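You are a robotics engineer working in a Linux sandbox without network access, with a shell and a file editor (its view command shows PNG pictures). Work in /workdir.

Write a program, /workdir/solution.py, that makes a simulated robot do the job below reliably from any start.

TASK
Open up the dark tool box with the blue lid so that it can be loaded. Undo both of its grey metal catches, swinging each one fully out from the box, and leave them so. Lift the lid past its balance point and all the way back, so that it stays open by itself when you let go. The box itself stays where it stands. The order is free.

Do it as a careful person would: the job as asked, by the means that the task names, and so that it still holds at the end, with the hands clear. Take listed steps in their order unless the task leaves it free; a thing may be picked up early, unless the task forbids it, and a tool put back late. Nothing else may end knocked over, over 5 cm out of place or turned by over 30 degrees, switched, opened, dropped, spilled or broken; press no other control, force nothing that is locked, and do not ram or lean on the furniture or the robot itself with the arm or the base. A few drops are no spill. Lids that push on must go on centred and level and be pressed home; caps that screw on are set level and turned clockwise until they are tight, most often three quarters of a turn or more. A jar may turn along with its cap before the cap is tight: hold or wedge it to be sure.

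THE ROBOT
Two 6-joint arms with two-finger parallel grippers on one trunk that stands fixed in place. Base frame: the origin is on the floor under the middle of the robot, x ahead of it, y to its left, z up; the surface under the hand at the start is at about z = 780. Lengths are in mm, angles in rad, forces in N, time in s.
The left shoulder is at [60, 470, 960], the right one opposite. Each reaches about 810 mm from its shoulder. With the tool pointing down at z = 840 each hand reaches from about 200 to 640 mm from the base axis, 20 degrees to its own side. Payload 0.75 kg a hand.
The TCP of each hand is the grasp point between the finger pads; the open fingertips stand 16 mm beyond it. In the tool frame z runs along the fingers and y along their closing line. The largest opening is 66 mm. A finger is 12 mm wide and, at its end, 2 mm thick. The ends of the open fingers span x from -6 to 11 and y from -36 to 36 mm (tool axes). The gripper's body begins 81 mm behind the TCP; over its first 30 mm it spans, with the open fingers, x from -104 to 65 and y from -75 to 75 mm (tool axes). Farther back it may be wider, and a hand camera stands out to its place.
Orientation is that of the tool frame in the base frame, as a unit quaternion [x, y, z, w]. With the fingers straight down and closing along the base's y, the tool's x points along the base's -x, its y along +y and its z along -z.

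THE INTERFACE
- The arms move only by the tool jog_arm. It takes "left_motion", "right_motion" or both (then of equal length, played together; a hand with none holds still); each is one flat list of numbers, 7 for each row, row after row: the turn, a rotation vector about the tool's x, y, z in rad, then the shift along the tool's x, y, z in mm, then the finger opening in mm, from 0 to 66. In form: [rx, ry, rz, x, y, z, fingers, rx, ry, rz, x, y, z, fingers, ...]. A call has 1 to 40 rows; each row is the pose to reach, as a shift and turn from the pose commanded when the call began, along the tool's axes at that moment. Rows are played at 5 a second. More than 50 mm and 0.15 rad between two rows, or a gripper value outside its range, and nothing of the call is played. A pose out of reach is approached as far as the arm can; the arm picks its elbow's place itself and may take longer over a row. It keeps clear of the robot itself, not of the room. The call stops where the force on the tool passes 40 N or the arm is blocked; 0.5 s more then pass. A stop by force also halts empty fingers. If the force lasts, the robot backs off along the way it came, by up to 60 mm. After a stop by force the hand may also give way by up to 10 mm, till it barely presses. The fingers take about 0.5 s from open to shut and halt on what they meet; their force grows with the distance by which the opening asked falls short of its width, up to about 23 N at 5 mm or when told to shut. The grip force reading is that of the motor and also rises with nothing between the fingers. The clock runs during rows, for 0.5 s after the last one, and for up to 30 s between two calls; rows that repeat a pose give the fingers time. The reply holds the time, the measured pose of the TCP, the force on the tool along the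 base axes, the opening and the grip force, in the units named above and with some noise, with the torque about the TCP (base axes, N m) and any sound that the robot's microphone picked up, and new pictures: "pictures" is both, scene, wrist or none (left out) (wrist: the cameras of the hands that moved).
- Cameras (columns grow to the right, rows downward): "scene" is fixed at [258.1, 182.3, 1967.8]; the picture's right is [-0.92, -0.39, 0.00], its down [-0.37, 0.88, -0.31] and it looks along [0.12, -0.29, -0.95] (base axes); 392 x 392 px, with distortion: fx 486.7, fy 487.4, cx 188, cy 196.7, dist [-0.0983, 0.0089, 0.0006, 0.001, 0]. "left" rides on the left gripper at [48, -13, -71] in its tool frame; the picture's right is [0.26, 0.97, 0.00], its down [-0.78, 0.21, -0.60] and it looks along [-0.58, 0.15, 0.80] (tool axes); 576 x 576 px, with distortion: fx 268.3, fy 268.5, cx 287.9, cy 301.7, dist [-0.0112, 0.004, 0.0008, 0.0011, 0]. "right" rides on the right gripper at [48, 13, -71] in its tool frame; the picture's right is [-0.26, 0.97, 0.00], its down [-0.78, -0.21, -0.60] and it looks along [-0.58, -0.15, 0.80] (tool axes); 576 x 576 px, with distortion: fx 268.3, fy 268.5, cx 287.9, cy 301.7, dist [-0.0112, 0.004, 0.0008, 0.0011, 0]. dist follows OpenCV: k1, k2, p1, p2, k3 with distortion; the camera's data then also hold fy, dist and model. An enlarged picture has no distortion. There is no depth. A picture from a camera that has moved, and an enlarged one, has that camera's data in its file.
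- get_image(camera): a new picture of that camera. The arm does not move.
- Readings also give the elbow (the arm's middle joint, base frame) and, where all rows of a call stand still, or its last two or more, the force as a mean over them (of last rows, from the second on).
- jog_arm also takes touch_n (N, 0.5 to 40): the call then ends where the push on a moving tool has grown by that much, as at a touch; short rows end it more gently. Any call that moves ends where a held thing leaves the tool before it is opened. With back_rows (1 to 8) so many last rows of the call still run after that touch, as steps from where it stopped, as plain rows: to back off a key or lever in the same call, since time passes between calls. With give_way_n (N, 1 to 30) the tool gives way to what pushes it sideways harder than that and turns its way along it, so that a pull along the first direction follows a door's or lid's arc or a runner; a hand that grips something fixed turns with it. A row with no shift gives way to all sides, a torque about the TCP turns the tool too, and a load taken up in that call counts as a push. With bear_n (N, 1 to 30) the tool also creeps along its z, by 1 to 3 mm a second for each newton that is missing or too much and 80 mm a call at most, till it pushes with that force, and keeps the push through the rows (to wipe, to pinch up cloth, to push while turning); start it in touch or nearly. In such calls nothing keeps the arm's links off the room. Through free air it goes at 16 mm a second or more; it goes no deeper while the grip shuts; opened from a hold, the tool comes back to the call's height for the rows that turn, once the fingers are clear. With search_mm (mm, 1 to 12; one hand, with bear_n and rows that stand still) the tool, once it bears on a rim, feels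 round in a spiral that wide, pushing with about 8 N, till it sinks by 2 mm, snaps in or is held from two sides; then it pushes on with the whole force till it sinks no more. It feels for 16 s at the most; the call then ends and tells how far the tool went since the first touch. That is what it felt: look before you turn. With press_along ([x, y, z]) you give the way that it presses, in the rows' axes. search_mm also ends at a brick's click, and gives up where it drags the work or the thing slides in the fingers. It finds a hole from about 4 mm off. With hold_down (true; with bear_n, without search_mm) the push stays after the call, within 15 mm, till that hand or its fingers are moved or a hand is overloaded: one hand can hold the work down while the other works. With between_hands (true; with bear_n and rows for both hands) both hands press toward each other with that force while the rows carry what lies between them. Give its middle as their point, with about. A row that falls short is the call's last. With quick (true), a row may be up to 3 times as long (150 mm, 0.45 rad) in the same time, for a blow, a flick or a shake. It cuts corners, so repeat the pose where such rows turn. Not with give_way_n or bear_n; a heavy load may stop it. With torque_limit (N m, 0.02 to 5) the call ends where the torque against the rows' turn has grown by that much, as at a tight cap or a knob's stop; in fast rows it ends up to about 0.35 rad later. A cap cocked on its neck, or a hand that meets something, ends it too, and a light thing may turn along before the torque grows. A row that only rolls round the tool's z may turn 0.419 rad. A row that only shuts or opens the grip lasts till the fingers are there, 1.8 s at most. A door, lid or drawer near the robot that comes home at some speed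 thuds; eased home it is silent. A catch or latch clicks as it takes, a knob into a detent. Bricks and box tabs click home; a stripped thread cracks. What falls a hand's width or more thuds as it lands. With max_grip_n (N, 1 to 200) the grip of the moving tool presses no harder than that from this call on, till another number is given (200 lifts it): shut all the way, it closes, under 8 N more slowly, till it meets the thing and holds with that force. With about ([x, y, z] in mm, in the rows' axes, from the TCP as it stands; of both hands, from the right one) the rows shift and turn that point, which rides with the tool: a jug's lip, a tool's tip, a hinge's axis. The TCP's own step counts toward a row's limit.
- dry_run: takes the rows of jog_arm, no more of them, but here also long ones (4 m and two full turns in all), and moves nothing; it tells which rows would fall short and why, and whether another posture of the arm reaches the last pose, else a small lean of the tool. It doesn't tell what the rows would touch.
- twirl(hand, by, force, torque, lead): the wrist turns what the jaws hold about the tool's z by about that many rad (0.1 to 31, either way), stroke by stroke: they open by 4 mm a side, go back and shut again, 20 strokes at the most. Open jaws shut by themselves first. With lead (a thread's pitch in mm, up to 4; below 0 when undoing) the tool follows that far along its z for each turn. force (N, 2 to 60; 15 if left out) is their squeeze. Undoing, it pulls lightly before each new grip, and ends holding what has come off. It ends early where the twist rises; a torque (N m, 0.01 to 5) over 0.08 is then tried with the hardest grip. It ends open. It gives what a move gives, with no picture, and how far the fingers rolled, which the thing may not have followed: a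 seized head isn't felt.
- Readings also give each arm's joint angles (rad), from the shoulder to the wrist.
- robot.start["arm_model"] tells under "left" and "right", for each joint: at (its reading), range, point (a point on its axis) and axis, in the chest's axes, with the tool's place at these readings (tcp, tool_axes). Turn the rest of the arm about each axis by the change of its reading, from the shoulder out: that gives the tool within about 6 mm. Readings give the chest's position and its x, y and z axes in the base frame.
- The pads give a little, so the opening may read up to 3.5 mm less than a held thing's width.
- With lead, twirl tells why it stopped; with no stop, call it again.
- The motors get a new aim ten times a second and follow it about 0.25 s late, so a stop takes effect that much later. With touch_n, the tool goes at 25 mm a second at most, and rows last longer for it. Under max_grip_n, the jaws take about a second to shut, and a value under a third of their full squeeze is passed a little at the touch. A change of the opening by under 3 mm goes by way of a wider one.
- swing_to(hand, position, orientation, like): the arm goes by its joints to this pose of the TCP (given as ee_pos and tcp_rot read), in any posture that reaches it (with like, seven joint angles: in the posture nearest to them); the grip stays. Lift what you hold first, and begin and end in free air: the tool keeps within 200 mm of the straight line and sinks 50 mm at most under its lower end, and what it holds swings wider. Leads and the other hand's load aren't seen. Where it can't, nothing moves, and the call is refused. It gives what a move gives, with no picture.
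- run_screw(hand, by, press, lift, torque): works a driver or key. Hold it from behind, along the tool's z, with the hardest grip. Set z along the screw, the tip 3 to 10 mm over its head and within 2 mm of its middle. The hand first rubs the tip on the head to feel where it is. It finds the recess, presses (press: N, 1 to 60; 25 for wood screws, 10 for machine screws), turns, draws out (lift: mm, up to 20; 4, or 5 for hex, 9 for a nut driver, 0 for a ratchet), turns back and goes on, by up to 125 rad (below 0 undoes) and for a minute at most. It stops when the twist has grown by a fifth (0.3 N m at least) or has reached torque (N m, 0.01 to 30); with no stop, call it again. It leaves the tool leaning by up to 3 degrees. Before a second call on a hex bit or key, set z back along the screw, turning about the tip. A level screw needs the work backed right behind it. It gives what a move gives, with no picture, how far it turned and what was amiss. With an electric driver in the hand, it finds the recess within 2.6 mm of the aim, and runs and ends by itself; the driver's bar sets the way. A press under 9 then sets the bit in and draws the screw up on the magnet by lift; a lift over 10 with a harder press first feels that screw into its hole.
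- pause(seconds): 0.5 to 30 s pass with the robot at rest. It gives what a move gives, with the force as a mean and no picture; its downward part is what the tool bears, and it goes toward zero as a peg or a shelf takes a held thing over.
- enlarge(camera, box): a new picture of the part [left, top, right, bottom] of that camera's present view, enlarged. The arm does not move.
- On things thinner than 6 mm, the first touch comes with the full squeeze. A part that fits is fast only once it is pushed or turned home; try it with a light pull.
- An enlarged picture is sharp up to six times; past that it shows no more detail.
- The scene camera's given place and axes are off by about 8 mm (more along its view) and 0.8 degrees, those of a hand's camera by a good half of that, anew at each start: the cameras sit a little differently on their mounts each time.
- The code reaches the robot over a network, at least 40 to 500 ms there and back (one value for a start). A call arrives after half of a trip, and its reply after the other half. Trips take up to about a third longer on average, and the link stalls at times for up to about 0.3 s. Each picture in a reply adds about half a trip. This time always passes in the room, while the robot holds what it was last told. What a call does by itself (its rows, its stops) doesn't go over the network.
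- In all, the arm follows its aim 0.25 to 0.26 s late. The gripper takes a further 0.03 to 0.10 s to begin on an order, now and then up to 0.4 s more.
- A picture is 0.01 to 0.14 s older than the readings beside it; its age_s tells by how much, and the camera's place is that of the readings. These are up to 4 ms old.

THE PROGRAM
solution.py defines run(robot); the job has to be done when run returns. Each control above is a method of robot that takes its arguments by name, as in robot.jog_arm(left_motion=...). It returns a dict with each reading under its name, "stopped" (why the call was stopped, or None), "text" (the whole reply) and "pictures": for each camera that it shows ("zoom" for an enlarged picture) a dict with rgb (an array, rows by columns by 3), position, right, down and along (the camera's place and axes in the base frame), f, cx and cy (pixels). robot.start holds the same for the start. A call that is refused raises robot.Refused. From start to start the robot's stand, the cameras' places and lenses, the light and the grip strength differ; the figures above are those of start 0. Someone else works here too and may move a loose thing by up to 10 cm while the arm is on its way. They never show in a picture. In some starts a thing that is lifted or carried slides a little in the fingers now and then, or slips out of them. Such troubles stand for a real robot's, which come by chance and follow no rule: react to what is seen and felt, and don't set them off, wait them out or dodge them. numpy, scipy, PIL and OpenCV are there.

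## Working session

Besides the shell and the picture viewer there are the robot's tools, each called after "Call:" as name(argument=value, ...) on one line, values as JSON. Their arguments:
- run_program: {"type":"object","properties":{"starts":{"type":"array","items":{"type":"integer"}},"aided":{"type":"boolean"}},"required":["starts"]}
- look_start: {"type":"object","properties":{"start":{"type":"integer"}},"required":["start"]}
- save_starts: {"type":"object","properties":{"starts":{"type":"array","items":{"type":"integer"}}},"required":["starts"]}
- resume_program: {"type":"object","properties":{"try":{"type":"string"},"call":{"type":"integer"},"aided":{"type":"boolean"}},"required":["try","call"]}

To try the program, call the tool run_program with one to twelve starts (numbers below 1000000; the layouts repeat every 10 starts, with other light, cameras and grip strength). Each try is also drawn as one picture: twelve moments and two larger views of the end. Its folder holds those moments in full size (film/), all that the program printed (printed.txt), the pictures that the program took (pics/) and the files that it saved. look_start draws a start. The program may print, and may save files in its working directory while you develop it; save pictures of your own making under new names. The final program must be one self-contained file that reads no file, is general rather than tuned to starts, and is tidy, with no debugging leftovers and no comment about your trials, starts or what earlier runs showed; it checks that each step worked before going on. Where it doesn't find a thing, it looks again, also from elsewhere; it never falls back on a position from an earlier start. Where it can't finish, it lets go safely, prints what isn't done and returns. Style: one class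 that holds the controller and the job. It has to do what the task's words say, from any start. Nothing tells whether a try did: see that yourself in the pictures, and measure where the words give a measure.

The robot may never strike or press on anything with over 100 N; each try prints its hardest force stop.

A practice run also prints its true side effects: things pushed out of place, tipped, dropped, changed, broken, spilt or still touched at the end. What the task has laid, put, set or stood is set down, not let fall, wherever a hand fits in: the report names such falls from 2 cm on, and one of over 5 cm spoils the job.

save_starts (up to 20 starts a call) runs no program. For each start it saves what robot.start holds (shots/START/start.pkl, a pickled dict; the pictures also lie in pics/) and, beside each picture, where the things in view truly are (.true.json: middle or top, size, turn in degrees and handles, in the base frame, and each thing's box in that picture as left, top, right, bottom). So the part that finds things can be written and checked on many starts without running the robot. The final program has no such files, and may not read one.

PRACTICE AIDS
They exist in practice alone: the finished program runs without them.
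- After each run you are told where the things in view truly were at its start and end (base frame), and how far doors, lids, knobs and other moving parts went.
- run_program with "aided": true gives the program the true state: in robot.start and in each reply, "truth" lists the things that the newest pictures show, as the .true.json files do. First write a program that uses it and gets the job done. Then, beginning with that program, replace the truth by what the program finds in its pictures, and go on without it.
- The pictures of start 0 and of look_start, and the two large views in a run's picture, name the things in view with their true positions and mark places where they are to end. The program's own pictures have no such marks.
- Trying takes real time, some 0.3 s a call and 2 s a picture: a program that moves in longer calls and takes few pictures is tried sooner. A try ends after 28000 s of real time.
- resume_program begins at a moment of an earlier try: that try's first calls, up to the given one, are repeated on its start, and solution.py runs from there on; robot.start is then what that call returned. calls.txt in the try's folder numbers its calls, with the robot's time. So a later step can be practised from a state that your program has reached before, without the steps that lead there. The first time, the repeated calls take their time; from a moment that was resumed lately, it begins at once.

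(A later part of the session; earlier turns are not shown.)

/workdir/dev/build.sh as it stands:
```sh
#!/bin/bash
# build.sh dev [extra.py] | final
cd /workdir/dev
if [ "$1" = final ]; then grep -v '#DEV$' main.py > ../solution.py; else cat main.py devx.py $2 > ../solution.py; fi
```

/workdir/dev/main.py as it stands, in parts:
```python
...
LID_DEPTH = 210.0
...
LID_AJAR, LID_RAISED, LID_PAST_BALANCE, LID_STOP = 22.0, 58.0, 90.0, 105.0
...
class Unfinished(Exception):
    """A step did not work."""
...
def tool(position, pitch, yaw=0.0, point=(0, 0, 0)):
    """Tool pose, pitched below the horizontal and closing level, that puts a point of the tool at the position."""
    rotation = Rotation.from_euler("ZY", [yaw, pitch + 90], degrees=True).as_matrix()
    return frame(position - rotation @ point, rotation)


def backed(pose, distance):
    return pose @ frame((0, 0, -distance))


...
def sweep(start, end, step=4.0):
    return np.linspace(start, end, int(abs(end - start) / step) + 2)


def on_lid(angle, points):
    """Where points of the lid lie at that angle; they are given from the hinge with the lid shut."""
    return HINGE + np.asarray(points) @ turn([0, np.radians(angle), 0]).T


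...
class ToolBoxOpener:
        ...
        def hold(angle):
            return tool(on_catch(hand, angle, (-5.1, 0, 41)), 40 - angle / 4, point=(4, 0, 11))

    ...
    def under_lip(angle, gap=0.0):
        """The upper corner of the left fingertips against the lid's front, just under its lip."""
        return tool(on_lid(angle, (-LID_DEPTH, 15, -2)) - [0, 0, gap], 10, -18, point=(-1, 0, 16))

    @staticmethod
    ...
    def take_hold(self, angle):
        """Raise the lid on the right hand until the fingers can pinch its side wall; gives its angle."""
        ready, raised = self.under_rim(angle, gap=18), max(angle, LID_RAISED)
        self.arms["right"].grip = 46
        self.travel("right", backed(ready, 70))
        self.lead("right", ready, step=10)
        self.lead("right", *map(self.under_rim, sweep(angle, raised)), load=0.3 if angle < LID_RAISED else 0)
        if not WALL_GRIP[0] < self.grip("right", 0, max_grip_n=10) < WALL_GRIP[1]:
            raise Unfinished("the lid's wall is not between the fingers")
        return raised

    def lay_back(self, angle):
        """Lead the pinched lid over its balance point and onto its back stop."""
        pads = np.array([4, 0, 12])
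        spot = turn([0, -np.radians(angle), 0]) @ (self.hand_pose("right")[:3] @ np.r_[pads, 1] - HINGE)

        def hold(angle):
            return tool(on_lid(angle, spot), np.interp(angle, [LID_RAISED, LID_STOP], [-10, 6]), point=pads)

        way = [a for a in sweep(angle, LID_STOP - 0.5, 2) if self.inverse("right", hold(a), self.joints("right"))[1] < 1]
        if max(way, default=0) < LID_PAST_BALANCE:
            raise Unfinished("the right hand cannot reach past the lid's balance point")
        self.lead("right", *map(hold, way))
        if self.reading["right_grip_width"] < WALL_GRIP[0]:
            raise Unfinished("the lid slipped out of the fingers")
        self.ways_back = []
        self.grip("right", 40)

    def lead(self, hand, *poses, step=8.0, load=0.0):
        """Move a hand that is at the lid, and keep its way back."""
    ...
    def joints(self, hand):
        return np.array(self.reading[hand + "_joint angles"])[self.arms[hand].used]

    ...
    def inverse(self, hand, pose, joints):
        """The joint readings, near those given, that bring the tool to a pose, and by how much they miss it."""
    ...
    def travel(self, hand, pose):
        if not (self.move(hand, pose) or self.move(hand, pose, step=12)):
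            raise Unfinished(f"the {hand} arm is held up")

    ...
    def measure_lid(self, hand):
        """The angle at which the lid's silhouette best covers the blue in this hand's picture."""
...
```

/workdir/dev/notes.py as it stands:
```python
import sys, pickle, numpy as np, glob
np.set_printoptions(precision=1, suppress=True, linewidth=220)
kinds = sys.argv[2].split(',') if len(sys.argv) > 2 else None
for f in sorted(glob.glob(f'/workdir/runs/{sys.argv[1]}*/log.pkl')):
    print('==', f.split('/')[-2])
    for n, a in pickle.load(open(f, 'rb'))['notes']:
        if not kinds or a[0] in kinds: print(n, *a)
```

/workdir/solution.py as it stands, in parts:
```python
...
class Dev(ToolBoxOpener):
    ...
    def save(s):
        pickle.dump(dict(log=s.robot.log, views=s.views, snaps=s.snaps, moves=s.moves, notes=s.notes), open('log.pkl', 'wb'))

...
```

```bash
cd /workdir/dev && cat inj.py && python3 notes.py 015_start0 move,lid,TRUTH,grip | sed -n 1,200p | cut -c1-260 | tail -n 110 | head -n 60
```

```text
KEYS = {1967: 0, 1966: 1, 2046: 2, 1975: 3, 1922: 4, 2030: 5, 1943: 6, 1991: 7, 1992: 8, 2047: 9, 2246: 10, 1955: 11, 2234: 13, 2037: 15, 1976: 16, 1944: 17, 1977: 18, 1979: 19}

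class Inj(Dev):
    def __init__(s, robot):
        super().__init__(robot); s.k = KEYS.get(int(robot.start['pictures']['scene']['position'][2])); s.round = 0; s.swings = 0; s.fails = 0
        print('scenario', s.k)
    def open_lid(s):
        s.round += 1; super().open_lid()
    def under_lip(s, angle, gap=0.0):
        p = ToolBoxOpener.under_lip(angle, gap)
        if s.k == 3 and s.round == 1: p[0, 3] -= 12
        if s.k == 8 and s.round == 1 and angle > 12: p[0, 3] -= (angle - 12) * 2
        return p
    def under_rim(s, angle, gap=0.0):
        p = ToolBoxOpener.under_rim(angle, gap)
        if s.k == 10 and s.round == 1: p[1, 3] -= 50
        return p
    def grip(s, hand, opening, **kw):
        w = super().grip(hand, opening, **kw)
        return 0 if s.k == 4 and s.round == 1 and kw.get('max_grip_n') == 10 else w
    def move(s, hand, *poses, **kw):
        if s.k == 5 and s.round == 1 and hand == 'right' and s.arms[hand].grip == 0 and not s.fails:
            s.fails = 1; super().move(hand, *poses[:len(poses) // 3], **kw); return False
        if s.k == 6 and s.round == 0 and s.arms[hand].grip == 0:
            s.swings += 1
            share = {1: 0.45, 2: 0.6, 4: 0.8, 5: 0.5}.get(s.swings, 1)
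            poses = poses[:max(1, int(len(poses) * share))]
        return super().move(hand, *poses, **kw)
    def undo_catch(s, hand):
        if s.k == 7 and hand == 'left' and s.round == 0: s.state[:4] += [-70, 60, 0, 0.1]
        super().undo_catch(hand)
    def match_lid(s, picture):
        if s.k == 9 and picture['rgb'].shape[0] < 500: return False
        return super().match_lid(picture)
def run(robot):
    d = Inj(robot); d.verbose = False
    try: d.run()
    finally: d.save()
65 move right [-235. -180.  260.] err [-1.2 -1.1 -0.5] [-0.1 -0.3 -0.2] F [-5.3, -5.3, -6.3] w 65.6  
66 move left [-60. 380. 260.] err [-1.2  0.4  0.3] [ 0.  -0.1 -0.3] F [-15.1, 2.2, -5.8] w 65.9  
67 TRUTH [90.0, 90.0, -0.0] [655.0, -85.0, 905.0] -0.1 est [ 630.5 -103.1  903.7] 0.0
67 lid left 1.0 9214 16242
68 move right [-235. -180.  260.] err [ 0.  -0.8  1. ] [-0.  -0.3 -0.1] F [-6.3, -5.7, -6.6] w 65.6  
69 TRUTH [90.0, 90.0, -0.0] [655.0, -85.0, 905.0] -0.1 est [ 630.5 -103.1  903.7] 0.0
70 move right [-235. -180.  260.] err [ 0.1 -0.1  0.3] [-0.   0.4  0.4] F [-7.1, -4.5, -6.2] w 65.6  
71 TRUTH [90.0, 90.0, -0.0] [655.0, -85.0, 905.0] -0.1 est [ 630.5 -103.1  903.7] 0.0
72 TRUTH [90.0, 90.0, -0.0] [655.0, -85.0, 905.0] -0.1 est [ 630.5 -103.1  903.7] 0.0
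73 move left [-235.  180.  260.] err [-0.7 -4.3  0.3] [ 0.  -0.4 -0.3] F [-4.1, 16.2, -5.6] w 65.9  
74 TRUTH [90.0, 90.0, -0.0] [655.0, -85.0, 905.0] -0.1 est [661.4 -82.9 904. ] -0.105
75 move right [-235. -180.  260.] err [ 0.5 -1.4 -0.8] [-0.1 -0.1 -0.2] F [-8.7, -3.4, -5.2] w 65.6  
76 TRUTH [90.0, 90.0, -0.0] [655.0, -85.0, 905.0] -0.1 est [650.9 -88.8 903.7] -0.097
77 move right [-235. -180.  260.] err [1.6 0.5 0.3] [ 0.1  0.  -0.2] F [-5.6, -6.8, -5.9] w 65.6  
78 TRUTH [90.0, 90.0, -0.0] [655.0, -85.0, 905.0] -0.1 est [650.8 -88.3 903.5] -0.097
79 TRUTH [90.0, 90.0, -0.0] [655.0, -85.0, 905.0] -0.1 est [650.9 -88.3 903.6] -0.097
79 lid left 0.0 13579 15779
80 move left [-235.  180.  260.] err [ 0.3 -1.2 -0.9] [0.1 0.1 0.1] F [7.0, -17.0, 3.6] w 65.9  
81 move right [-220. -112.  190.] err [-0.1 -1.5 -1.2] [-0.1  0.2 -0.2] F [0.6, -0.8, 5.3] w 65.6  
82 TRUTH [90.0, 90.0, -0.0] [655.0, -85.0, 905.0] -0.1 est [650.9 -88.3 903.6] -0.097
83 TRUTH [90.0, 90.0, -0.0] [655.0, -85.0, 905.0] -0.1 est [650.8 -88.2 903.7] -0.097
84 move right [-235. -180.  260.] err [-0.8  0.1  2.2] [ 0.2 -0.3  0. ] F [0.4, 2.2, -8.4] w 65.6  
85 move left [-220.  112.  190.] err [0.2 1.9 0.9] [ 0.1 -0.2 -0. ] F [-4.7, 19.0, -3.2] w 65.9  
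86 TRUTH [90.0, 90.0, -0.0] [655.0, -85.0, 905.0] -0.1 est [650.8 -88.2 903.7] -0.097
87 TRUTH [90.0, 90.0, -0.0] [655.0, -85.0, 905.0] -0.1 est [650.9 -88.3 903.7] -0.097
88 move left [-235.  180.  260.] err [ 0.4 -0.2  0.9] [-0.1 -0.   0.3] F [6.0, -17.8, 3.2] w 65.9  
89 move left [-190.   50.  170.] err [-0.5 -0.3 -0.8] [ 0.1  0.2 -0.1] F [-5.8, 22.3, -0.9] w 65.9  
90 TRUTH [90.0, 90.0, -0.0] [655.0, -85.0, 905.0] -0.1 est [650.9 -88.3 903.7] -0.097
91 grip left 0 0.0 2.0
92 move left [-137.3   24.2  118.2] err [-2.3 -1.6 -1. ] [ 0.2  0.4 -0.2] F [-6.2, 21.3, 6.5] w 0.0  
93 move left [-137.3   24.2  118.2] err [-0.2  1.5 -4. ] [ 0.2 -0.1 -0.1] F [1.7, -7.4, 2.0] w 0.0  
94 move left [-137.3   24.2  118.2] err [ 1.7  1.2 -1.3] [0.3 0.1 0.4] F [-2.2, 1.1, -8.2] w 0.0  
95 move left [-137.3   24.2  118.2] err [-0.4 -1.4 -1. ] [-0.   0.2 -0.4] F [7.8, -24.8, -9.6] w 0.0  
96 move left [-124.2   19.9  115.8] err [1.2 0.4 0.1] [-0.2  0.2  0.2] F [-8.1, 23.0, 5.5] w 0.0  
97 move left [-109.6   19.9  202.6] err [-2.9  0.   6.1] [-0.7  0.2 -0.3] F [-4.8, 3.8, -9.2] w 0.0  
98 TRUTH [90.0, 90.0, 18.3] [655.0, -85.0, 904.0] -0.1 est [651.  -88.4 903.8] -0.097
98 lid right 18.0 8322 9378
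99 move right [-150.9 -197.5  170.2] err [ 0.2  1.1 -0.1] [-0.1  0.4  0.2] F [-5.7, -7.0, 5.1] w 45.6  heard: thud
100 move right [ -82.2 -197.5  156.7] err [-0.9  0.4 -0. ] [ 0.3 -0.2  0.3] F [-13.1, -5.4, 5.6] w 45.4  
101 move right [  10.5 -197.5  293. ] err [-1.4  0.9  3.2] [ 0.1 -0.6  0.3] F [-9.9, -4.0, 3.5] w 45.6  
102 grip right 0 0.0 17.7
103 TRUTH [90.0, 90.0, -0.0] [675.0, -70.0, 905.0] -0.19 est [651.  -88.4 903.8] -0.097
103 lid left 0.0 74757 79708
104 move left [-173.3   42.9  233.5] err [ 0.6 -1.7  2.5] [-0.1 -0.  -0.1] F [6.8, -22.2, -4.5] w 0.0  
105 grip left 66.0 65.9 0.0
106 move left [-235.  180.  260.] err [ 1.7  2.  -0.2] [-0.2 -0.1  0.3] F [3.9, -14.8, 0.7] w 65.9  
107 move right [ -58.4 -197.7  282.9] err [ 0.4  0.4 -1.4] [0.3 0.3 0.1] F [11.8, 5.8, -6.7] w 0.0  
108 grip right 66.0 65.6 0.1
109 move right [-235. -180.  260.] err [-1.2 -1.5 -0.3] [-0.3  0.6  0.1] F [-6.2, -4.5, -6.1] w 65.6  
110 move left [-60. 380. 260.] err [-2.7  0.8 -1.9] [ 0.3  0.1 -0.2] F [-13.8, 1.7, -5.8] w 65.9  
111 TRUTH [90.0, 90.0, -0.0] [675.0, -70.0, 905.0] -0.19 est [651.  -88.4 903.8] -0.097
111 lid left 1.0 8704 14197
112 move right [-235. -180.  260.] err [-0.9 -1.4  0.5] [-0.4  0.2  0.1] F [10.4, 5.6, 4.6] w 65.6  
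113 TRUTH [90.0, 90.0, -0.0] [675.0, -70.0, 905.0] -0.19 est [651.  -88.4 903.8] -0.097
114 move right [-235. -180.  260.] err [-0.2 -0.3 -0.7] [-0.1 -0.   0.1] F [-0.4, -1.1, 6.7] w 65.6  
115 TRUTH [90.0, 90.0, -0.0] [675.0, -70.0, 905.0] -0.19 est [651.  -88.4 903.8] -0.097
116 move right [-235. -180.  260.] err [-0.3 -0.9  0.4] [-0.   0.2 -0.3] F [-9.8, -3.0, -5.3] w 65.6  
117 TRUTH [90.0, 90.0, -0.0] [675.0, -70.0, 905.0] -0.19 est [669.2 -77.  903.8] -0.189
118 TRUTH [90.0, 90.0, -0.0] [675.0, -70.0, 905.0] -0.19 est [670.3 -76.6 903.8] -0.189
118 lid left 0.0 10095 14400
```

```bash
cd /workdir/dev && cat show.py && cat notes.py && python3 notes.py 015_start4 move,lid,TRUTH,grip | cut -c1-220 | sed -n '/-190.   50.  170/,$p' | head -n 40; ls ../runs/015_start4 ../runs/015_start4/film; cat ../shots/0/pics/*scene*.true.json | head -c 2500
```

```text
import sys, pickle, numpy as np, cv2
# show.py run cols size [call numbers... | from:to]
run, cols, sz = sys.argv[1], int(sys.argv[2]), int(sys.argv[3])
L = pickle.load(open(f'/workdir/runs/{run}/log.pkl', 'rb')); V = {v[0]: v for v in L['views']}
sel = []
for a in sys.argv[4:]:
    sel += list(range(*map(int, a.split(':')))) if ':' in a else [int(a)]
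ims = []
for i, (name, kw, rep) in enumerate(L['log']):
    if (sel and i not in sel) or (not sel and i == 0): continue
    for c, p in (rep.get('pictures') or {}).items():
        k = sz/p['rgb'].shape[1]
        im = cv2.resize((255*(p['rgb']/255)**.7).astype(np.uint8), (sz, sz), interpolation=cv2.INTER_CUBIC if k > 1 else cv2.INTER_AREA)
        if i in V and c == V[i][1]:
            for u, a in zip(V[i][4]['uv'], V[i][4]['across']): cv2.line(im, tuple(((u+.5)*k).astype(int)), tuple(((u+.5)*k+4*a).astype(int)), (255, 0, 0), 1)
        if c != 'scene' and p['down'][2] > 0: im = np.ascontiguousarray(im[::-1, ::-1])
        cv2.putText(im, f'{i} {c}', (5, 18), 0, .6, (255, 255, 0), 2); ims.append(im)
while len(ims) % cols: ims.append(0*ims[0])
cv2.imwrite('/workdir/m.png', np.vstack([np.hstack(ims[i:i+cols]) for i in range(0, len(ims), cols)])[..., ::-1])
import sys, pickle, numpy as np, glob
np.set_printoptions(precision=1, suppress=True, linewidth=220)
kinds = sys.argv[2].split(',') if len(sys.argv) > 2 else None
for f in sorted(glob.glob(f'/workdir/runs/{sys.argv[1]}*/log.pkl')):
    print('==', f.split('/')[-2])
    for n, a in pickle.load(open(f, 'rb'))['notes']:
        if not kinds or a[0] in kinds: print(n, *a)
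48 move left [-190.   50.  170.] err [-0.3 -1.   0.3] [-0.2 -0.3 -0.2] F [-6.0, 16.3, 0.4] w 66.0  
49 TRUTH [90.0, 90.0, -0.0] [688.0, -98.0, 904.0] 0.0 est [ 683.3 -102.5  903.5] 0.009
50 grip left 0 0.0 5.2
51 move left [-128.3   24.2  118.2] err [ 0.3 -0.6  0.6] [-0.1  0.1 -0.1] F [-6.2, 12.8, 5.9] w 0.0  
52 move left [-115.2   19.9  115.8] err [-4.3 -2.2 -1.3] [ 0.1  0.3 -0.3] F [-12.1, 17.4, 5.6] w 0.0  
53 move left [-100.6   19.9  202.6] err [-2.2 -1.7  1.8] [-0.2  0.3 -0.1] F [-1.7, -1.8, -10.3] w 0.0  
54 TRUTH [90.0, 90.0, 22.2] [690.0, -98.0, 904.0] 0.0 est [ 683.4 -102.8  903.6] 0.009
54 lid right 22.0 6588 7526
55 move right [-145.8 -197.5  180.9] err [-0.1  2.2  0.4] [0.3 0.  0.4] F [-8.4, -5.8, 5.3] w 45.6  
56 move right [ -76.5 -197.5  171.1] err [ 0.5  0.8 -0.4] [0.3 0.2 0.3] F [-10.9, -5.4, 4.4] w 45.6  
57 move right [  10.5 -197.5  293. ] err [0.3 0.7 1.3] [-0.1  0.1  0.2] F [-13.5, -5.3, -2.0] w 45.6  
58 grip right 0 9.9 10.9
59 move right [ 161.1 -195.2  304.1] err [-0.   0.8  3.1] [ 0.3 -0.5  0.3] F [-20.1, -5.9, 2.0] w 5.1  
60 grip right 40 40.1 0.1
61 move left [-164.4   41.5  229.9] err [-0.9  1.1  0.4] [-0.  -0.1  0.3] F [8.7, -18.7, -4.6] w 0.0  
62 grip left 66.0 66.0 0.1
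63 move left [-235.  180.  260.] err [-0.4  0.1 -1.5] [ 0.1 -0.1 -0.3] F [1.3, -2.6, -7.9] w 66.0  
64 move right [  91.7 -196.   313.6] err [ 0.5  0.9 -5.9] [-0.1  0.6  0.2] F [19.3, 6.6, -1.7] w 40.1  
65 grip right 66.0 66.0 0.1
66 move right [-235. -180.  260.] err [-0.5 -1.3  2.6] [-0.3 -0.   0.1] F [11.2, 7.9, 3.1] w 66.0  
67 move left [-60. 380. 260.] err [-1.2  0.9  1.3] [-0.1 -0.1  0. ] F [-14.4, 0.3, -4.8] w 66.0  
68 TRUTH [90.0, 90.0, 105.0] [691.0, -99.0, 904.0] -0.01 est [ 683.4 -102.8  903.6] 0.009
68 lid left 108.0 16588 20410
69 move right [-235. -180.  260.] err [-1.  -0.4  0.2] [ 0. -0.  0.] F [2.1, -1.1, 6.7] w 66.0  
70 TRUTH [90.0, 90.0, 105.0] [691.0, -99.0, 904.0] -0.01 est [ 683.4 -102.8  903.6] 0.009
71 move right [-235. -180.  260.] err [0.5 0.2 0.1] [0.1 0.  0. ] F [-10.3, -5.4, -4.6] w 66.0  
72 TRUTH [90.0, 90.0, 105.0] [691.0, -99.0, 904.0] -0.01 est [ 686.6 -103.   903.7] -0.002
73 TRUTH [90.0, 90.0, 105.0] [691.0, -99.0, 904.0] -0.01 est [ 687.1 -103.1  903.8] -0.004
73 lid left 107.0 16453 20405
74 move left [-235.  180.  260.] err [1.9 0.7 1.8] [-0.1 -0.6  0.2] F [-5.1, 13.2, -4.6] w 66.0  
75 move right [-220. -112.  190.] err [ 0.5 -0.1 -1.7] [0.1 0.1 0.1] F [-7.3, -10.6, -1.6] w 66.0  
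76 TRUTH [90.0, 90.0, 105.0] [691.0, -99.0, 904.0] -0.01 est [ 687.1 -103.1  903.8] -0.004
77 TRUTH [90.0, 90.0, 105.0] [691.0, -99.0, 904.0] -0.01 est [ 687.  -102.7  903.9] -0.006
78 move right [-235. -180.  260.] err [-1.2 -0.3  0.3] [ 0.  -0.1 -0.1] F [0.2, 1.2, -9.1] w 66.0  
79 move left [-220.  112.  190.] err [ 0.8 -0.4  0.6] [0.2 0.1 0.4] F [-6.0, 16.6, -2.7] w 66.0  
80 TRUTH [90.0, 90.0, 105.0] [691.0, -99.0, 904.0] -0.01 est [ 687.  -102.7  903.9] -0.006
81 TRUTH [90.0, 90.0, 105.0] [691.0, -99.0, 904.0] -0.01 est [ 687.7 -103.7  903.9] -0.004
82 move left [-235.  180.  260.] err [-2.4 -0.5 -1.6] [-0.3  0.1 -0.1] F [5.6, -11.6, -0.2] w 66.0  
../runs/015_start4:
calls.txt
film
film.png
log.pkl
pics
printed.txt
solution.py

../runs/015_start4/film:
00_0s.png
01_11s.png
02_21s.png
03_33s.png
04_48s.png
05_59s.png
06_78s.png
07_95s.png
08_107s.png
09_124s.png
10_140s.png
11_152s.png
{"time_s": 0.0, "things": [{"name": "left tool box catch", "centre": [416.0, 12.0, 901.0], "handles": [[414.0, 12.0, 926.0]], "moves": "turns", "axis": [0.0, -1.0, 0.0], "pivot": [419.0, 12.0, 882.0], "now": 0.0, "shut_open": [0.0, 90.0], "box": [140, 240, 153, 261]}, {"name": "right tool box catch", "centre": [416.0, -212.0, 901.0], "handles": [[414.0, -212.0, 926.0]], "moves": "turns", "axis": [0.0, -1.0, 0.0], "pivot": [419.0, -212.0, 882.0], "now": 0.0, "shut_open": [0.0, 90.0], "box": [181, 153, 191, 176]}, {"name": "tool box lid", "centre": [528.0, -100.0, 947.0], "handles": [[423.0, -100.0, 910.0]], "moves": "turns", "axis": [0.0, 1.0, 0.0], "pivot": [636.0, -100.0, 904.0], "now": -0.0, "shut_open": [0.0, 105.0], "box": [42, 95, 196, 284]}, {"name": "socket switch", "centre": [274.0, 695.0, 834.0], "moves": "turns", "axis": [0.0, -1.0, 0.0], "pivot": [275.0, 695.0, 831.0], "now":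 10.0, "shut_open": [-10.0, 10.0]}, {"name": "fine grinding disc", "centre": [498.0, 470.0, 789.0], "size": [115.0, 115.0, 18.0], "yaw": 120.0, "tilt": 180, "foot_top_z": [780.0, 798.0]}, {"name": "grinder plug", "centre": [275.0, 780.0, 842.0], "size": [36.0, 40.0, 43.0], "yaw": 90.0, "tilt": 0, "foot_top_z": [820.0, 863.0]}, {"name": "small bolt", "centre": [481.0, 299.0, 784.0], "size": [11.0, 10.0, 29.0], "yaw": 170.0, "tilt": 85, "foot_top_z": [778.0, 790.0], "box": [70, 355, 80, 368]}]}
```

```bash
cd /workdir/dev && python3 show.py 015_start4 2 700 49 54
```

```text
(no output)
```

View /workdir/m.png

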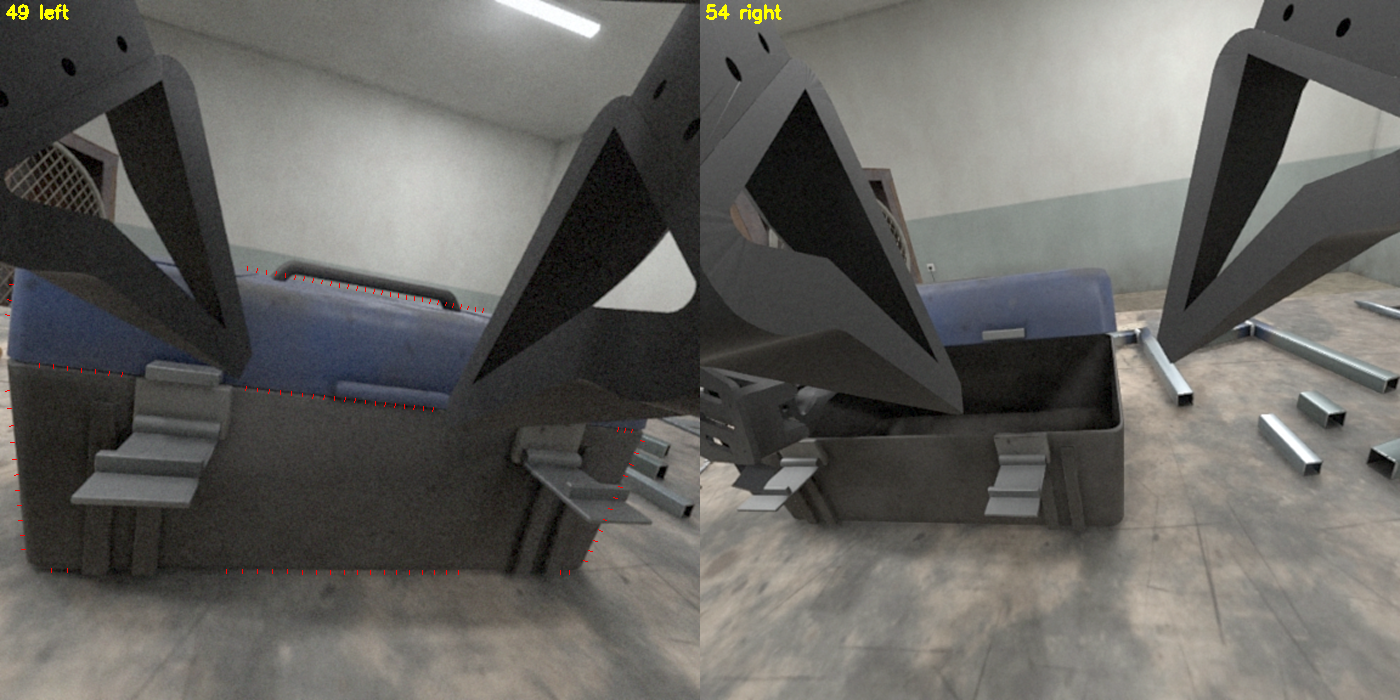

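```bash
cd /workdir/dev && python3 - <<'E'
s = open('main.py').read()
s = s.replace('''        """The upper corner of the left fingertips against the lid's front, just under its lip."""
        return tool(on_lid(angle, (-LID_DEPTH, 15, -2)) - [0, 0, gap], 10, -18, point=(-1, 0, 16))
''', '''        """The upper corner of the left fingertips under the narrow lip, bearing lightly on the lid's front."""
        press = np.interp(angle, [0, LID_AJAR], [1.5, 4.0])
        return tool(on_lid(angle, (press - LID_DEPTH, 15, -2)) - [0, 0, gap], 10, -18, point=(-1, 0, 16))
''')
s = s.replace('''        self.travel("right", backed(ready, 70))
        self.lead("right", ready, step=10)
''', '''        self.travel("right", backed(ready, 70))
        if self.measure_lid("left") < LID_AJAR / 2:
            raise Unfinished("the lid has not stayed ajar")
        self.lead("right", ready, step=10)
''')
open('main.py', 'w').write(s)
E
cat > inj3.py <<'E'
KEYS = {1967: 0, 1966: 1, 2046: 2, 1975: 3, 1922: 4, 2030: 5, 1943: 6, 1991: 7, 1992: 8, 2047: 9, 2246: 10, 1955: 11, 2234: 13, 2037: 15, 1976: 16, 1944: 17, 1977: 18, 1979: 19}
class Inj(Dev):
    def __init__(s, robot):
        super().__init__(robot); s.k = KEYS.get(int(robot.start['pictures']['scene']['position'][2])); s.round = 0
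    def open_lid(s):
        s.round += 1; print('offset', s.off(), end=' '); super().open_lid()
    def off(s):
        return {0: [(-9, 0), (-5, 0), (-3, 0)], 1: [(-7, 0), (-5, 0), (-3, 0)], 2: [(-4, 0), (-3, 0), (-2, 0)], 4: [(3, 0)] * 3, 5: [(0, 0)] * 3, 6: [(0, 0)] * 3}[s.k][s.round - 1]
    def under_lip(s, angle, gap=0.0):
        p = ToolBoxOpener.under_lip(angle, gap)
        p[[0, 2], 3] += s.off()
        return p
def run(robot):
    d = Inj(robot); d.verbose = False
    try: d.run()
    finally: d.save()
E
./build.sh dev inj3.py && python3 -c "import ast;ast.parse(open('../solution.py').read())" && grep -n "press - LID_DEPTH\|not stayed ajar" ../solution.py
```

```text
264:        return tool(on_lid(angle, (press - LID_DEPTH, 15, -2)) - [0, 0, gap], 10, -18, point=(-1, 0, 16))
291:            raise Unfinished("the lid has not stayed ajar")
```

Call:
run_program(starts=[0,1,2,4,5,6], aided=true)

```text
start 0: the program ran to its end; ended at 233 s after 119 calls; force stops 0; side effects: none; picture: runs/016_start0/film.png
truly, at the start (base frame, mm): left tool box catch middle [416.0, 12.0, 901.0], turned to 0.0 degrees (shut 0.0, open 90.0); right tool box catch middle [416.0, -212.0, 901.0], turned to 0.0 degrees (shut 0.0, open 90.0); tool box lid middle [528.0, -100.0, 947.0], turned to -0.0 degrees (shut 0.0, open 105.0); socket switch middle [274.0, 695.0, 834.0], turned to 10.0 degrees (shut -10.0, open 10.0); fine grinding disc middle [498.0, 470.0, 789.0], turned 120.0 degrees; grinder plug middle [275.0, 780.0, 842.0], turned 90.0 degrees; small bolt middle [481.0, 299.0, 784.0], turned 170.0 degrees
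truly, at the end (base frame, mm): left tool box catch middle [411.0, 1.0, 879.0], turned to 90.0 degrees (shut 0.0, open 90.0); right tool box catch middle [435.0, -221.0, 879.0], turned to 90.0 degrees (shut 0.0, open 90.0); tool box lid middle [725.0, -77.0, 998.0], turned to 105.0 degrees (shut 0.0, open 105.0); tool box middle [552.0, -96.0, 841.0], turned -84.0 degrees; spigot tube middle [540.0, -485.0, 790.0], turned -173.0 degrees; small bolt middle [481.0, 299.0, 784.0], turned 170.0 degrees; tube offcut middle [510.0, -570.0, 792.0], turned 110.0 degrees; small bolt middle [514.0, 327.0, 784.0], turned 110.0 degrees; tube offcut middle [595.0, -550.0, 792.0], turned -170.0 degrees
truly, parts that move: left tool box catch turns from 0 (shut) to 90 (open) degrees: 0 at the start, 0 to 90 on the way, 90 at the end; right tool box catch turns from 0 (shut) to 90 (open) degrees: 0 at the start, 0 to 90 on the way, 90 at the end; tool box lid turns from 0 (shut) to 105 (open) degrees: -0 at the start, -0 to 105 on the way, 105 at the end; socket switch turns from -10 (shut) to 10 (open) degrees: 10 at the start, 10 to 10 on the way, 10 at the end; spindle lock button slides from 0 (shut) to 4 (open) mm: -0 at the start, -0 to -0 on the way, -0 at the end
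offset (-9, 0) The lid is not open yet: the lid's wall is not between the fingers
offset (-5, 0) Both catches are out and the lid stands open.

start 1: the program ran to its end; ended at 148 s after 84 calls; force stops 0; side effects: none; picture: runs/016_start1/film.png
truly, at the start (base frame, mm): left tool box catch middle [466.0, 12.0, 901.0], turned to 0.0 degrees (shut 0.0, open 90.0); right tool box catch middle [466.0, -212.0, 901.0], turned to 0.0 degrees (shut 0.0, open 90.0); tool box lid middle [578.0, -100.0, 947.0], turned to -0.0 degrees (shut 0.0, open 105.0); socket switch middle [324.0, 695.0, 834.0], turned to 10.0 degrees (shut -10.0, open 10.0); grinder plug middle [325.0, 780.0, 842.0], turned 90.0 degrees; fine grinding disc middle [548.0, 470.0, 789.0], turned 120.0 degrees
truly, at the end (base frame, mm): left tool box catch middle [452.0, 11.0, 879.0], turned to 90.0 degrees (shut 0.0, open 90.0); right tool box catch middle [453.0, -213.0, 879.0], turned to 90.0 degrees (shut 0.0, open 90.0); tool box lid middle [757.0, -99.0, 998.0], turned to 105.0 degrees (shut 0.0, open 105.0); tool box middle [582.0, -100.0, 841.0], turned -90.0 degrees; small bolt middle [531.0, 299.0, 784.0], turned 170.0 degrees; spigot tube middle [590.0, -485.0, 790.0], turned -173.0 degrees; small bolt middle [564.0, 327.0, 784.0], turned 110.0 degrees; tube offcut middle [560.0, -570.0, 792.0], turned 110.0 degrees
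truly, parts that move: left tool box catch turns from 0 (shut) to 90 (open) degrees: 0 at the start, 0 to 90 on the way, 90 at the end; right tool box catch turns from 0 (shut) to 90 (open) degrees: 0 at the start, 0 to 90 on the way, 90 at the end; tool box lid turns from 0 (shut) to 105 (open) degrees: -0 at the start, -0 to 105 on the way, 105 at the end; socket switch turns from -10 (shut) to 10 (open) degrees: 10 at the start, 10 to 10 on the way, 10 at the end; spindle lock button slides from 0 (shut) to 4 (open) mm: -0 at the start, -0 to -0 on the way, -0 at the end
offset (-7, 0) Both catches are out and the lid stands open.

start 2: the program ran to its end; ended at 153 s after 84 calls; force stops 0; side effects: none; picture: runs/016_start2/film.png
truly, at the start (base frame, mm): left tool box catch middle [466.0, 62.0, 901.0], turned to 0.0 degrees (shut 0.0, open 90.0); right tool box catch middle [466.0, -162.0, 901.0], turned to 0.0 degrees (shut 0.0, open 90.0); tool box lid middle [578.0, -50.0, 947.0], turned to -0.0 degrees (shut 0.0, open 105.0); socket switch middle [324.0, 745.0, 834.0], turned to 10.0 degrees (shut -10.0, open 10.0); vice jaw middle [248.0, -760.0, 850.0], slid to -0.0 (shut 0.0, open 80.0)
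truly, at the end (base frame, mm): left tool box catch middle [453.0, 58.0, 879.0], turned to 90.0 degrees (shut 0.0, open 90.0); right tool box catch middle [455.0, -166.0, 879.0], turned to 90.0 degrees (shut 0.0, open 90.0); tool box lid middle [758.0, -51.0, 998.0], turned to 105.0 degrees (shut 0.0, open 105.0); tool box middle [583.0, -53.0, 841.0], turned -89.0 degrees; small bolt middle [531.0, 349.0, 784.0], turned 170.0 degrees; spigot tube middle [590.0, -435.0, 790.0], turned -173.0 degrees; small bolt middle [564.0, 377.0, 784.0], turned 110.0 degrees; tube offcut middle [560.0, -520.0, 792.0], turned 110.0 degrees
truly, parts that move: left tool box catch turns from 0 (shut) to 90 (open) degrees: 0 at the start, 0 to 90 on the way, 90 at the end; right tool box catch turns from 0 (shut) to 90 (open) degrees: 0 at the start, 0 to 90 on the way, 90 at the end; tool box lid turns from 0 (shut) to 105 (open) degrees: -0 at the start, -0 to 105 on the way, 105 at the end; socket switch turns from -10 (shut) to 10 (open) degrees: 10 at the start, 10 to 10 on the way, 10 at the end; vice jaw slides from 0 (shut) to 80 (open) mm: -0 at the start, -0 to -0 on the way, -0 at the end; spindle lock button slides from 0 (shut) to 4 (open) mm: -0 at the start, -0 to -0 on the way, -0 at the end
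offset (-4, 0) Both catches are out and the lid stands open.

start 4: the program ran to its end; ended at 151 s after 84 calls; force stops 0; side effects: none; picture: runs/016_start4/film.png
truly, at the start (base frame, mm): left tool box catch middle [466.0, 12.0, 901.0], turned to 0.0 degrees (shut 0.0, open 90.0); right tool box catch middle [466.0, -212.0, 901.0], turned to 0.0 degrees (shut 0.0, open 90.0); tool box lid middle [578.0, -100.0, 947.0], turned to -0.0 degrees (shut 0.0, open 105.0); socket switch middle [324.0, 695.0, 834.0], turned to 10.0 degrees (shut -10.0, open 10.0); grinder plug middle [325.0, 780.0, 842.0], turned 90.0 degrees; fine grinding disc middle [548.0, 470.0, 789.0], turned 120.0 degrees
truly, at the end (base frame, mm): left tool box catch middle [454.0, 10.0, 879.0], turned to 90.0 degrees (shut 0.0, open 90.0); right tool box catch middle [457.0, -214.0, 879.0], turned to 90.0 degrees (shut 0.0, open 90.0); tool box lid middle [760.0, -98.0, 998.0], turned to 105.0 degrees (shut 0.0, open 105.0); tool box middle [585.0, -101.0, 841.0], turned -89.0 degrees; small bolt middle [531.0, 299.0, 784.0], turned 170.0 degrees; spigot tube middle [590.0, -485.0, 790.0], turned -173.0 degrees; small bolt middle [564.0, 327.0, 784.0], turned 110.0 degrees; tube offcut middle [560.0, -570.0, 792.0], turned 110.0 degrees
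truly, parts that move: left tool box catch turns from 0 (shut) to 90 (open) degrees: 0 at the start, 0 to 90 on the way, 90 at the end; right tool box catch turns from 0 (shut) to 90 (open) degrees: 0 at the start, 0 to 90 on the way, 90 at the end; tool box lid turns from 0 (shut) to 105 (open) degrees: -0 at the start, -0 to 105 on the way, 105 at the end; socket switch turns from -10 (shut) to 10 (open) degrees: 10 at the start, 10 to 10 on the way, 10 at the end; spindle lock button slides from 0 (shut) to 4 (open) mm: -0 at the start, -0 to -0 on the way, -0 at the end
offset (3, 0) Both catches are out and the lid stands open.

start 5: the program ran to its end; ended at 147 s after 84 calls; force stops 0; side effects: none; picture: runs/016_start5/film.png
truly, at the start (base frame, mm): left tool box catch middle [466.0, 62.0, 901.0], turned to 0.0 degrees (shut 0.0, open 90.0); right tool box catch middle [466.0, -162.0, 901.0], turned to 0.0 degrees (shut 0.0, open 90.0); tool box lid middle [578.0, -50.0, 947.0], turned to -0.0 degrees (shut 0.0, open 105.0); socket switch middle [324.0, 745.0, 834.0], turned to 10.0 degrees (shut -10.0, open 10.0); vice jaw middle [248.0, -760.0, 850.0], slid to -0.0 (shut 0.0, open 80.0); fine grinding disc middle [548.0, 520.0, 789.0], turned 120.0 degrees
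truly, at the end (base frame, mm): left tool box catch middle [451.0, 58.0, 879.0], turned to 90.0 degrees (shut 0.0, open 90.0); right tool box catch middle [454.0, -166.0, 879.0], turned to 90.0 degrees (shut 0.0, open 90.0); tool box lid middle [757.0, -51.0, 998.0], turned to 105.0 degrees (shut 0.0, open 105.0); tool box middle [582.0, -53.0, 841.0], turned -89.0 degrees; small bolt middle [531.0, 349.0, 784.0], turned 170.0 degrees; spigot tube middle [590.0, -435.0, 790.0], turned -173.0 degrees; small bolt middle [564.0, 377.0, 784.0], turned 110.0 degrees; tube offcut middle [560.0, -520.0, 792.0], turned 110.0 degrees
truly, parts that move: left tool box catch turns from 0 (shut) to 90 (open) degrees: 0 at the start, 0 to 90 on the way, 90 at the end; right tool box catch turns from 0 (shut) to 90 (open) degrees: 0 at the start, 0 to 90 on the way, 90 at the end; tool box lid turns from 0 (shut) to 105 (open) degrees: -0 at the start, -0 to 105 on the way, 105 at the end; socket switch turns from -10 (shut) to 10 (open) degrees: 10 at the start, 10 to 10 on the way, 10 at the end; vice jaw slides from 0 (shut) to 80 (open) mm: -0 at the start, -0 to -0 on the way, -0 at the end; spindle lock button slides from 0 (shut) to 4 (open) mm: -0 at the start, -0 to -0 on the way, -0 at the end
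offset (0, 0) Both catches are out and the lid stands open.

start 6: the program ran to its end; ended at 150 s after 84 calls; force stops 0; side effects: none; picture: runs/016_start6/film.png
truly, at the start (base frame, mm): left tool box catch middle [416.0, 12.0, 901.0], turned to 0.0 degrees (shut 0.0, open 90.0); right tool box catch middle [416.0, -212.0, 901.0], turned to 0.0 degrees (shut 0.0, open 90.0); tool box lid middle [528.0, -100.0, 947.0], turned to -0.0 degrees (shut 0.0, open 105.0); socket switch middle [274.0, 695.0, 834.0], turned to 10.0 degrees (shut -10.0, open 10.0); fine grinding disc middle [498.0, 470.0, 789.0], turned 120.0 degrees; grinder plug middle [275.0, 780.0, 842.0], turned 90.0 degrees; small bolt middle [481.0, 299.0, 784.0], turned 170.0 degrees
truly, at the end (base frame, mm): left tool box catch middle [403.0, 9.0, 879.0], turned to 90.0 degrees (shut 0.0, open 90.0); right tool box catch middle [407.0, -215.0, 879.0], turned to 90.0 degrees (shut 0.0, open 90.0); tool box lid middle [709.0, -98.0, 998.0], turned to 105.0 degrees (shut 0.0, open 105.0); tool box middle [535.0, -101.0, 841.0], turned -89.0 degrees; small bolt middle [481.0, 299.0, 784.0], turned 170.0 degrees; spigot tube middle [540.0, -485.0, 790.0], turned -173.0 degrees; small bolt middle [514.0, 327.0, 784.0], turned 110.0 degrees; tube offcut middle [510.0, -570.0, 792.0], turned 110.0 degrees
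truly, parts that move: left tool box catch turns from 0 (shut) to 90 (open) degrees: 0 at the start, 0 to 90 on the way, 90 at the end; right tool box catch turns from 0 (shut) to 90 (open) degrees: 0 at the start, 0 to 90 on the way, 90 at the end; tool box lid turns from 0 (shut) to 105 (open) degrees: -0 at the start, -0 to 105 on the way, 105 at the end; socket switch turns from -10 (shut) to 10 (open) degrees: 10 at the start, 10 to 10 on the way, 10 at the end; spindle lock button slides from 0 (shut) to 4 (open) mm: -0 at the start, -0 to -0 on the way, -0 at the end
offset (0, 0) Both catches are out and the lid stands open.
```

```bash
cd /workdir/dev && python3 st.py 016 | cut -c1-330 && python3 notes.py 016_start0 move,lid,TRUTH,grip | cut -c1-220 | sed -n '/-190.   50.  170/,$p' | head -n 18; python3 notes.py 016_start1 move,lid,TRUTH,grip | cut -c1-220 | sed -n '/-190.   50.  170/,$p' | head -n 16
```

```text
016_start0 looks 22 [28, 64, 66] mount [1.0, 0.72, 1.0] catch [0, 92, 1, 91, 90, 90, 88, 89] lid [21, 19, 0, 1, 0, 20, 21, 109, 108] w [40.0, 40.0, 0.0, 0.0, 0.0, 10.5] [5.4] F 25 (90, 'left') worst 6.0 [(57, ['heard: thud'])] []
016_start1 looks 16 [58, 72, 73] mount [0.97, 0.69, 1.0] catch [1, 91, 1, 91, 90, 90] lid [20, 22, 107, 108] w [40.0, 40.0, 0.0, 10.1] [5.8] F 22 (61, 'right') worst 5.7 [] []
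016_start2 looks 17 [61, 76, 76] mount [1.0, 0.94] catch [1, 92, 1, 91, 91, 90] lid [21, 22, 108, 107] w [39.9, 39.9, 0.0, 9.1] [5.1] F 26 (61, 'right') worst 8.3 [] []
016_start4 looks 17 [66, 66, 70] mount [1.0, 0.67, 1.0] catch [1, 90, 0, 90, 88, 89] lid [22, 24, 108, 108] w [39.8, 39.8, 0.0, 10.2] [5.4] F 24 (53, 'left') worst 7.4 [] []
016_start5 looks 17 [62, 62, 73] mount [0.97, 0.89, 1.0] catch [1, 92, 0, 90, 90, 89] lid [21, 23, 107, 106] w [39.9, 39.9, 0.0, 9.2] [5.3] F 24 (61, 'right') worst 8.0 [] []
016_start6 looks 17 [60, 68, 76] mount [0.96, 0.99] catch [1, 90, 0, 90, 90, 89] lid [21, 24, 107, 107] w [40.0, 39.7, 0.0, 9.6] [5.1] F 23 (53, 'left') worst 7.4 [] []
48 move left [-190.   50.  170.] err [0.1 1.  1.7] [ 0.1 -0.3 -0.3] F [-5.8, 20.0, -0.4] w 65.9  
49 TRUTH [90.0, 90.0, -0.0] [635.0, -100.0, 904.0] 0.0 est [ 631.  -103.6  903.3] -0.0
50 grip left 0 0.0 0.1
51 move left [-139.8   24.2  118.2] err [ 0.6 -0.2 -0.3] [-0.2  0.  -0.1] F [-4.6, 15.2, 6.5] w 0.0  
52 move left [-126.7   19.9  115.8] err [ 0.4 -1.3 -0.9] [ 0.1 -0.1 -0. ] F [-6.9, 20.0, 5.2] w 0.0  
53 move left [-109.9   19.9  201.1] err [-2.  -1.2  1. ] [-0.2  0.7 -0.2] F [-2.8, 2.6, -11.4] w 0.0  
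54 TRUTH [90.0, 90.0, 21.0] [635.0, -100.0, 904.0] 0.0 est [ 631.1 -103.6  903.4] 0.0
54 lid right 21.0 8573 9265
55 move right [-147.2 -197.5  178.2] err [ 0.7 -1.   0.2] [-0.1  0.2 -0.1] F [-4.3, -5.1, 5.5] w 45.9  
56 TRUTH [90.0, 90.0, 19.8] [635.0, -100.0, 904.0] 0.0 est [ 631.1 -103.6  903.4] 0.0
56 lid left 19.0 74517 81135
57 move right [ -78.  -197.5  167.6] err [-1.8 -0.1  0.4] [ 0.   0.2 -0.2] F [-12.6, -5.7, 5.4] w 45.6  heard: thud
58 move right [  10.5 -197.5  293. ] err [-1.4 -0.4  3.3] [-0.  -0.4  0.2] F [-9.1, -4.8, 3.0] w 45.9  
59 grip right 0 0.0 13.7
60 TRUTH [90.0, 90.0, -0.0] [655.0, -84.0, 905.0] -0.1 est [ 631.1 -103.6  903.4] 0.0
60 lid left 0.0 80375 88884
61 move left [-174.5   40.7  227.2] err [ 1.2  0.8 -2.4] [-0.1  0.2 -0. ] F [4.7, -18.4, -4.8] w 0.0  
62 grip left 66.0 65.9 0.1
49 move left [-190.   50.  170.] err [-0.1  0.9  2.1] [ 0.2 -0.2 -0.3] F [-7.7, 18.3, 0.8] w 65.9  
50 TRUTH [90.0, 90.0, -0.0] [687.0, -97.0, 904.0] 0.0 est [689.1 -97.5 903.9] -0.0
51 grip left 0 0.0 18.6
52 move left [-137.8   24.2  118.2] err [ 0.  -0.9 -0.2] [-0.1 -0.1 -0.4] F [-9.4, 17.3, 6.3] w 0.0  
53 move left [-124.7   19.9  115.8] err [-0.9 -1.  -1.6] [-0.2  0.2 -0.3] F [-9.6, 17.6, 6.1] w 0.0  
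54 move left [-107.9   19.9  201.1] err [-3.7 -2.5 -0.6] [-0.2  0.4 -0.1] F [-2.0, 0.6, -11.9] w 0.0  
55 TRUTH [90.0, 90.0, 20.6] [687.0, -97.0, 904.0] 0.0 est [688.8 -97.3 903.9] -0.0
55 lid right 20.0 8522 9410
56 move right [-148.5 -197.5  175.6] err [-1.   0.  -0.1] [-0.6  0.4  0.2] F [-8.5, -6.5, 5.3] w 46.1  
57 TRUTH [90.0, 90.0, 21.4] [687.0, -97.0, 904.0] 0.0 est [688.8 -97.3 903.9] -0.0
57 lid left 22.0 84866 91674
58 move right [ -79.5 -197.5  164. ] err [ 0.8 -0.1 -2.9] [-0.1  0.1  0. ] F [-10.3, -5.5, 4.2] w 46.1  
59 move right [  10.5 -197.5  293. ] err [-1.7 -1.4 -0.7] [-0.1  0.1 -0.3] F [-12.6, -5.7, -1.2] w 46.1  
60 grip right 0 10.1 13.0
61 move right [ 159.3 -195.2  306.6] err [-0.1 -1.2 -0.7] [ 0.  -0.2 -0.3] F [-20.9, -5.4, 1.0] w 5.8  
62 grip right 40 40.0 0.1
```

```bash
cd /workdir/dev && python3 - <<'E'
s = open('main.py').read()
old = '''        self.travel("right", backed(ready, 70))
        if self.measure_lid("left") < LID_AJAR / 2:
            raise Unfinished("the lid has not stayed ajar")
        self.lead("right", ready, step=10)
'''
new = '''        self.travel("right", backed(ready, 70))
        self.check_ajar()
        self.lead("right", ready, step=10)
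        self.check_ajar()
'''
assert old in s
s = s.replace(old, new)
old = '''    def lay_back(self, angle):
'''
new = '''    def check_ajar(self):
        if self.measure_lid("left") < LID_AJAR / 2:
            raise Unfinished("the lid has not stayed ajar")

    def lay_back(self, angle):
'''
assert s.count(old) == 1
s = s.replace(old, new)
old = '''        way = [a for a in sweep(angle, LID_STOP - 0.5, 2) if self.inverse("right", hold(a), self.joints("right"))[1] < 1]
'''
new = '''        joints = self.joints("right")
        way = [a for a in sweep(angle, LID_STOP - 0.5, 2) if self.inverse("right", hold(a), joints)[1] < 1]
'''
assert old in s
s = s.replace(old, new)
open('main.py', 'w').write(s)
E
./build.sh final && cd .. && python3 -c "import ast;ast.parse(open('solution.py').read())" && awk 'length>120{print FILENAME": "FNR": "length}' solution.py; grep -n "DEV\|note(\|keep_view\|last_aim\|truth\|open(" solution.py; python3 -m pyflakes solution.py 2>&1 | head; for c in $(grep -oE '^[A-Z_, ]+ =' solution.py | tr -d '=,'); do echo -n "$c:$(grep -cw $c solution.py) "; done; echo; for d in $(grep -oE 'def [a-z_]+' solution.py | cut -c5-); do n=$(grep -cw $d solution.py); [ $n -lt 2 ] && echo unused $d; done; wc -l solution.py
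```

```text
python3.13: No module named pyflakes
BENCH_Z:4 SIDE:17 WIDE_OPEN:4 TRIES:6 HINGE:4 LID_DEPTH:3 LID_WALL_Y:2 WALL_GRIP:3 LID_AJAR:7 LID_RAISED:5 LID_PAST_BALANCE:2 LID_STOP:7 PIVOT:2 CATCH_Y:5 CATCH_WIDTH:3 CATCH_LENGTH:2 CATCH_STOP:5 BLUE_INSIDE:6 BLUE_OUTSIDE:4 DARK_INSIDE:7 DARK_OUTSIDE:4 
unused __init__
765 solution.py
```

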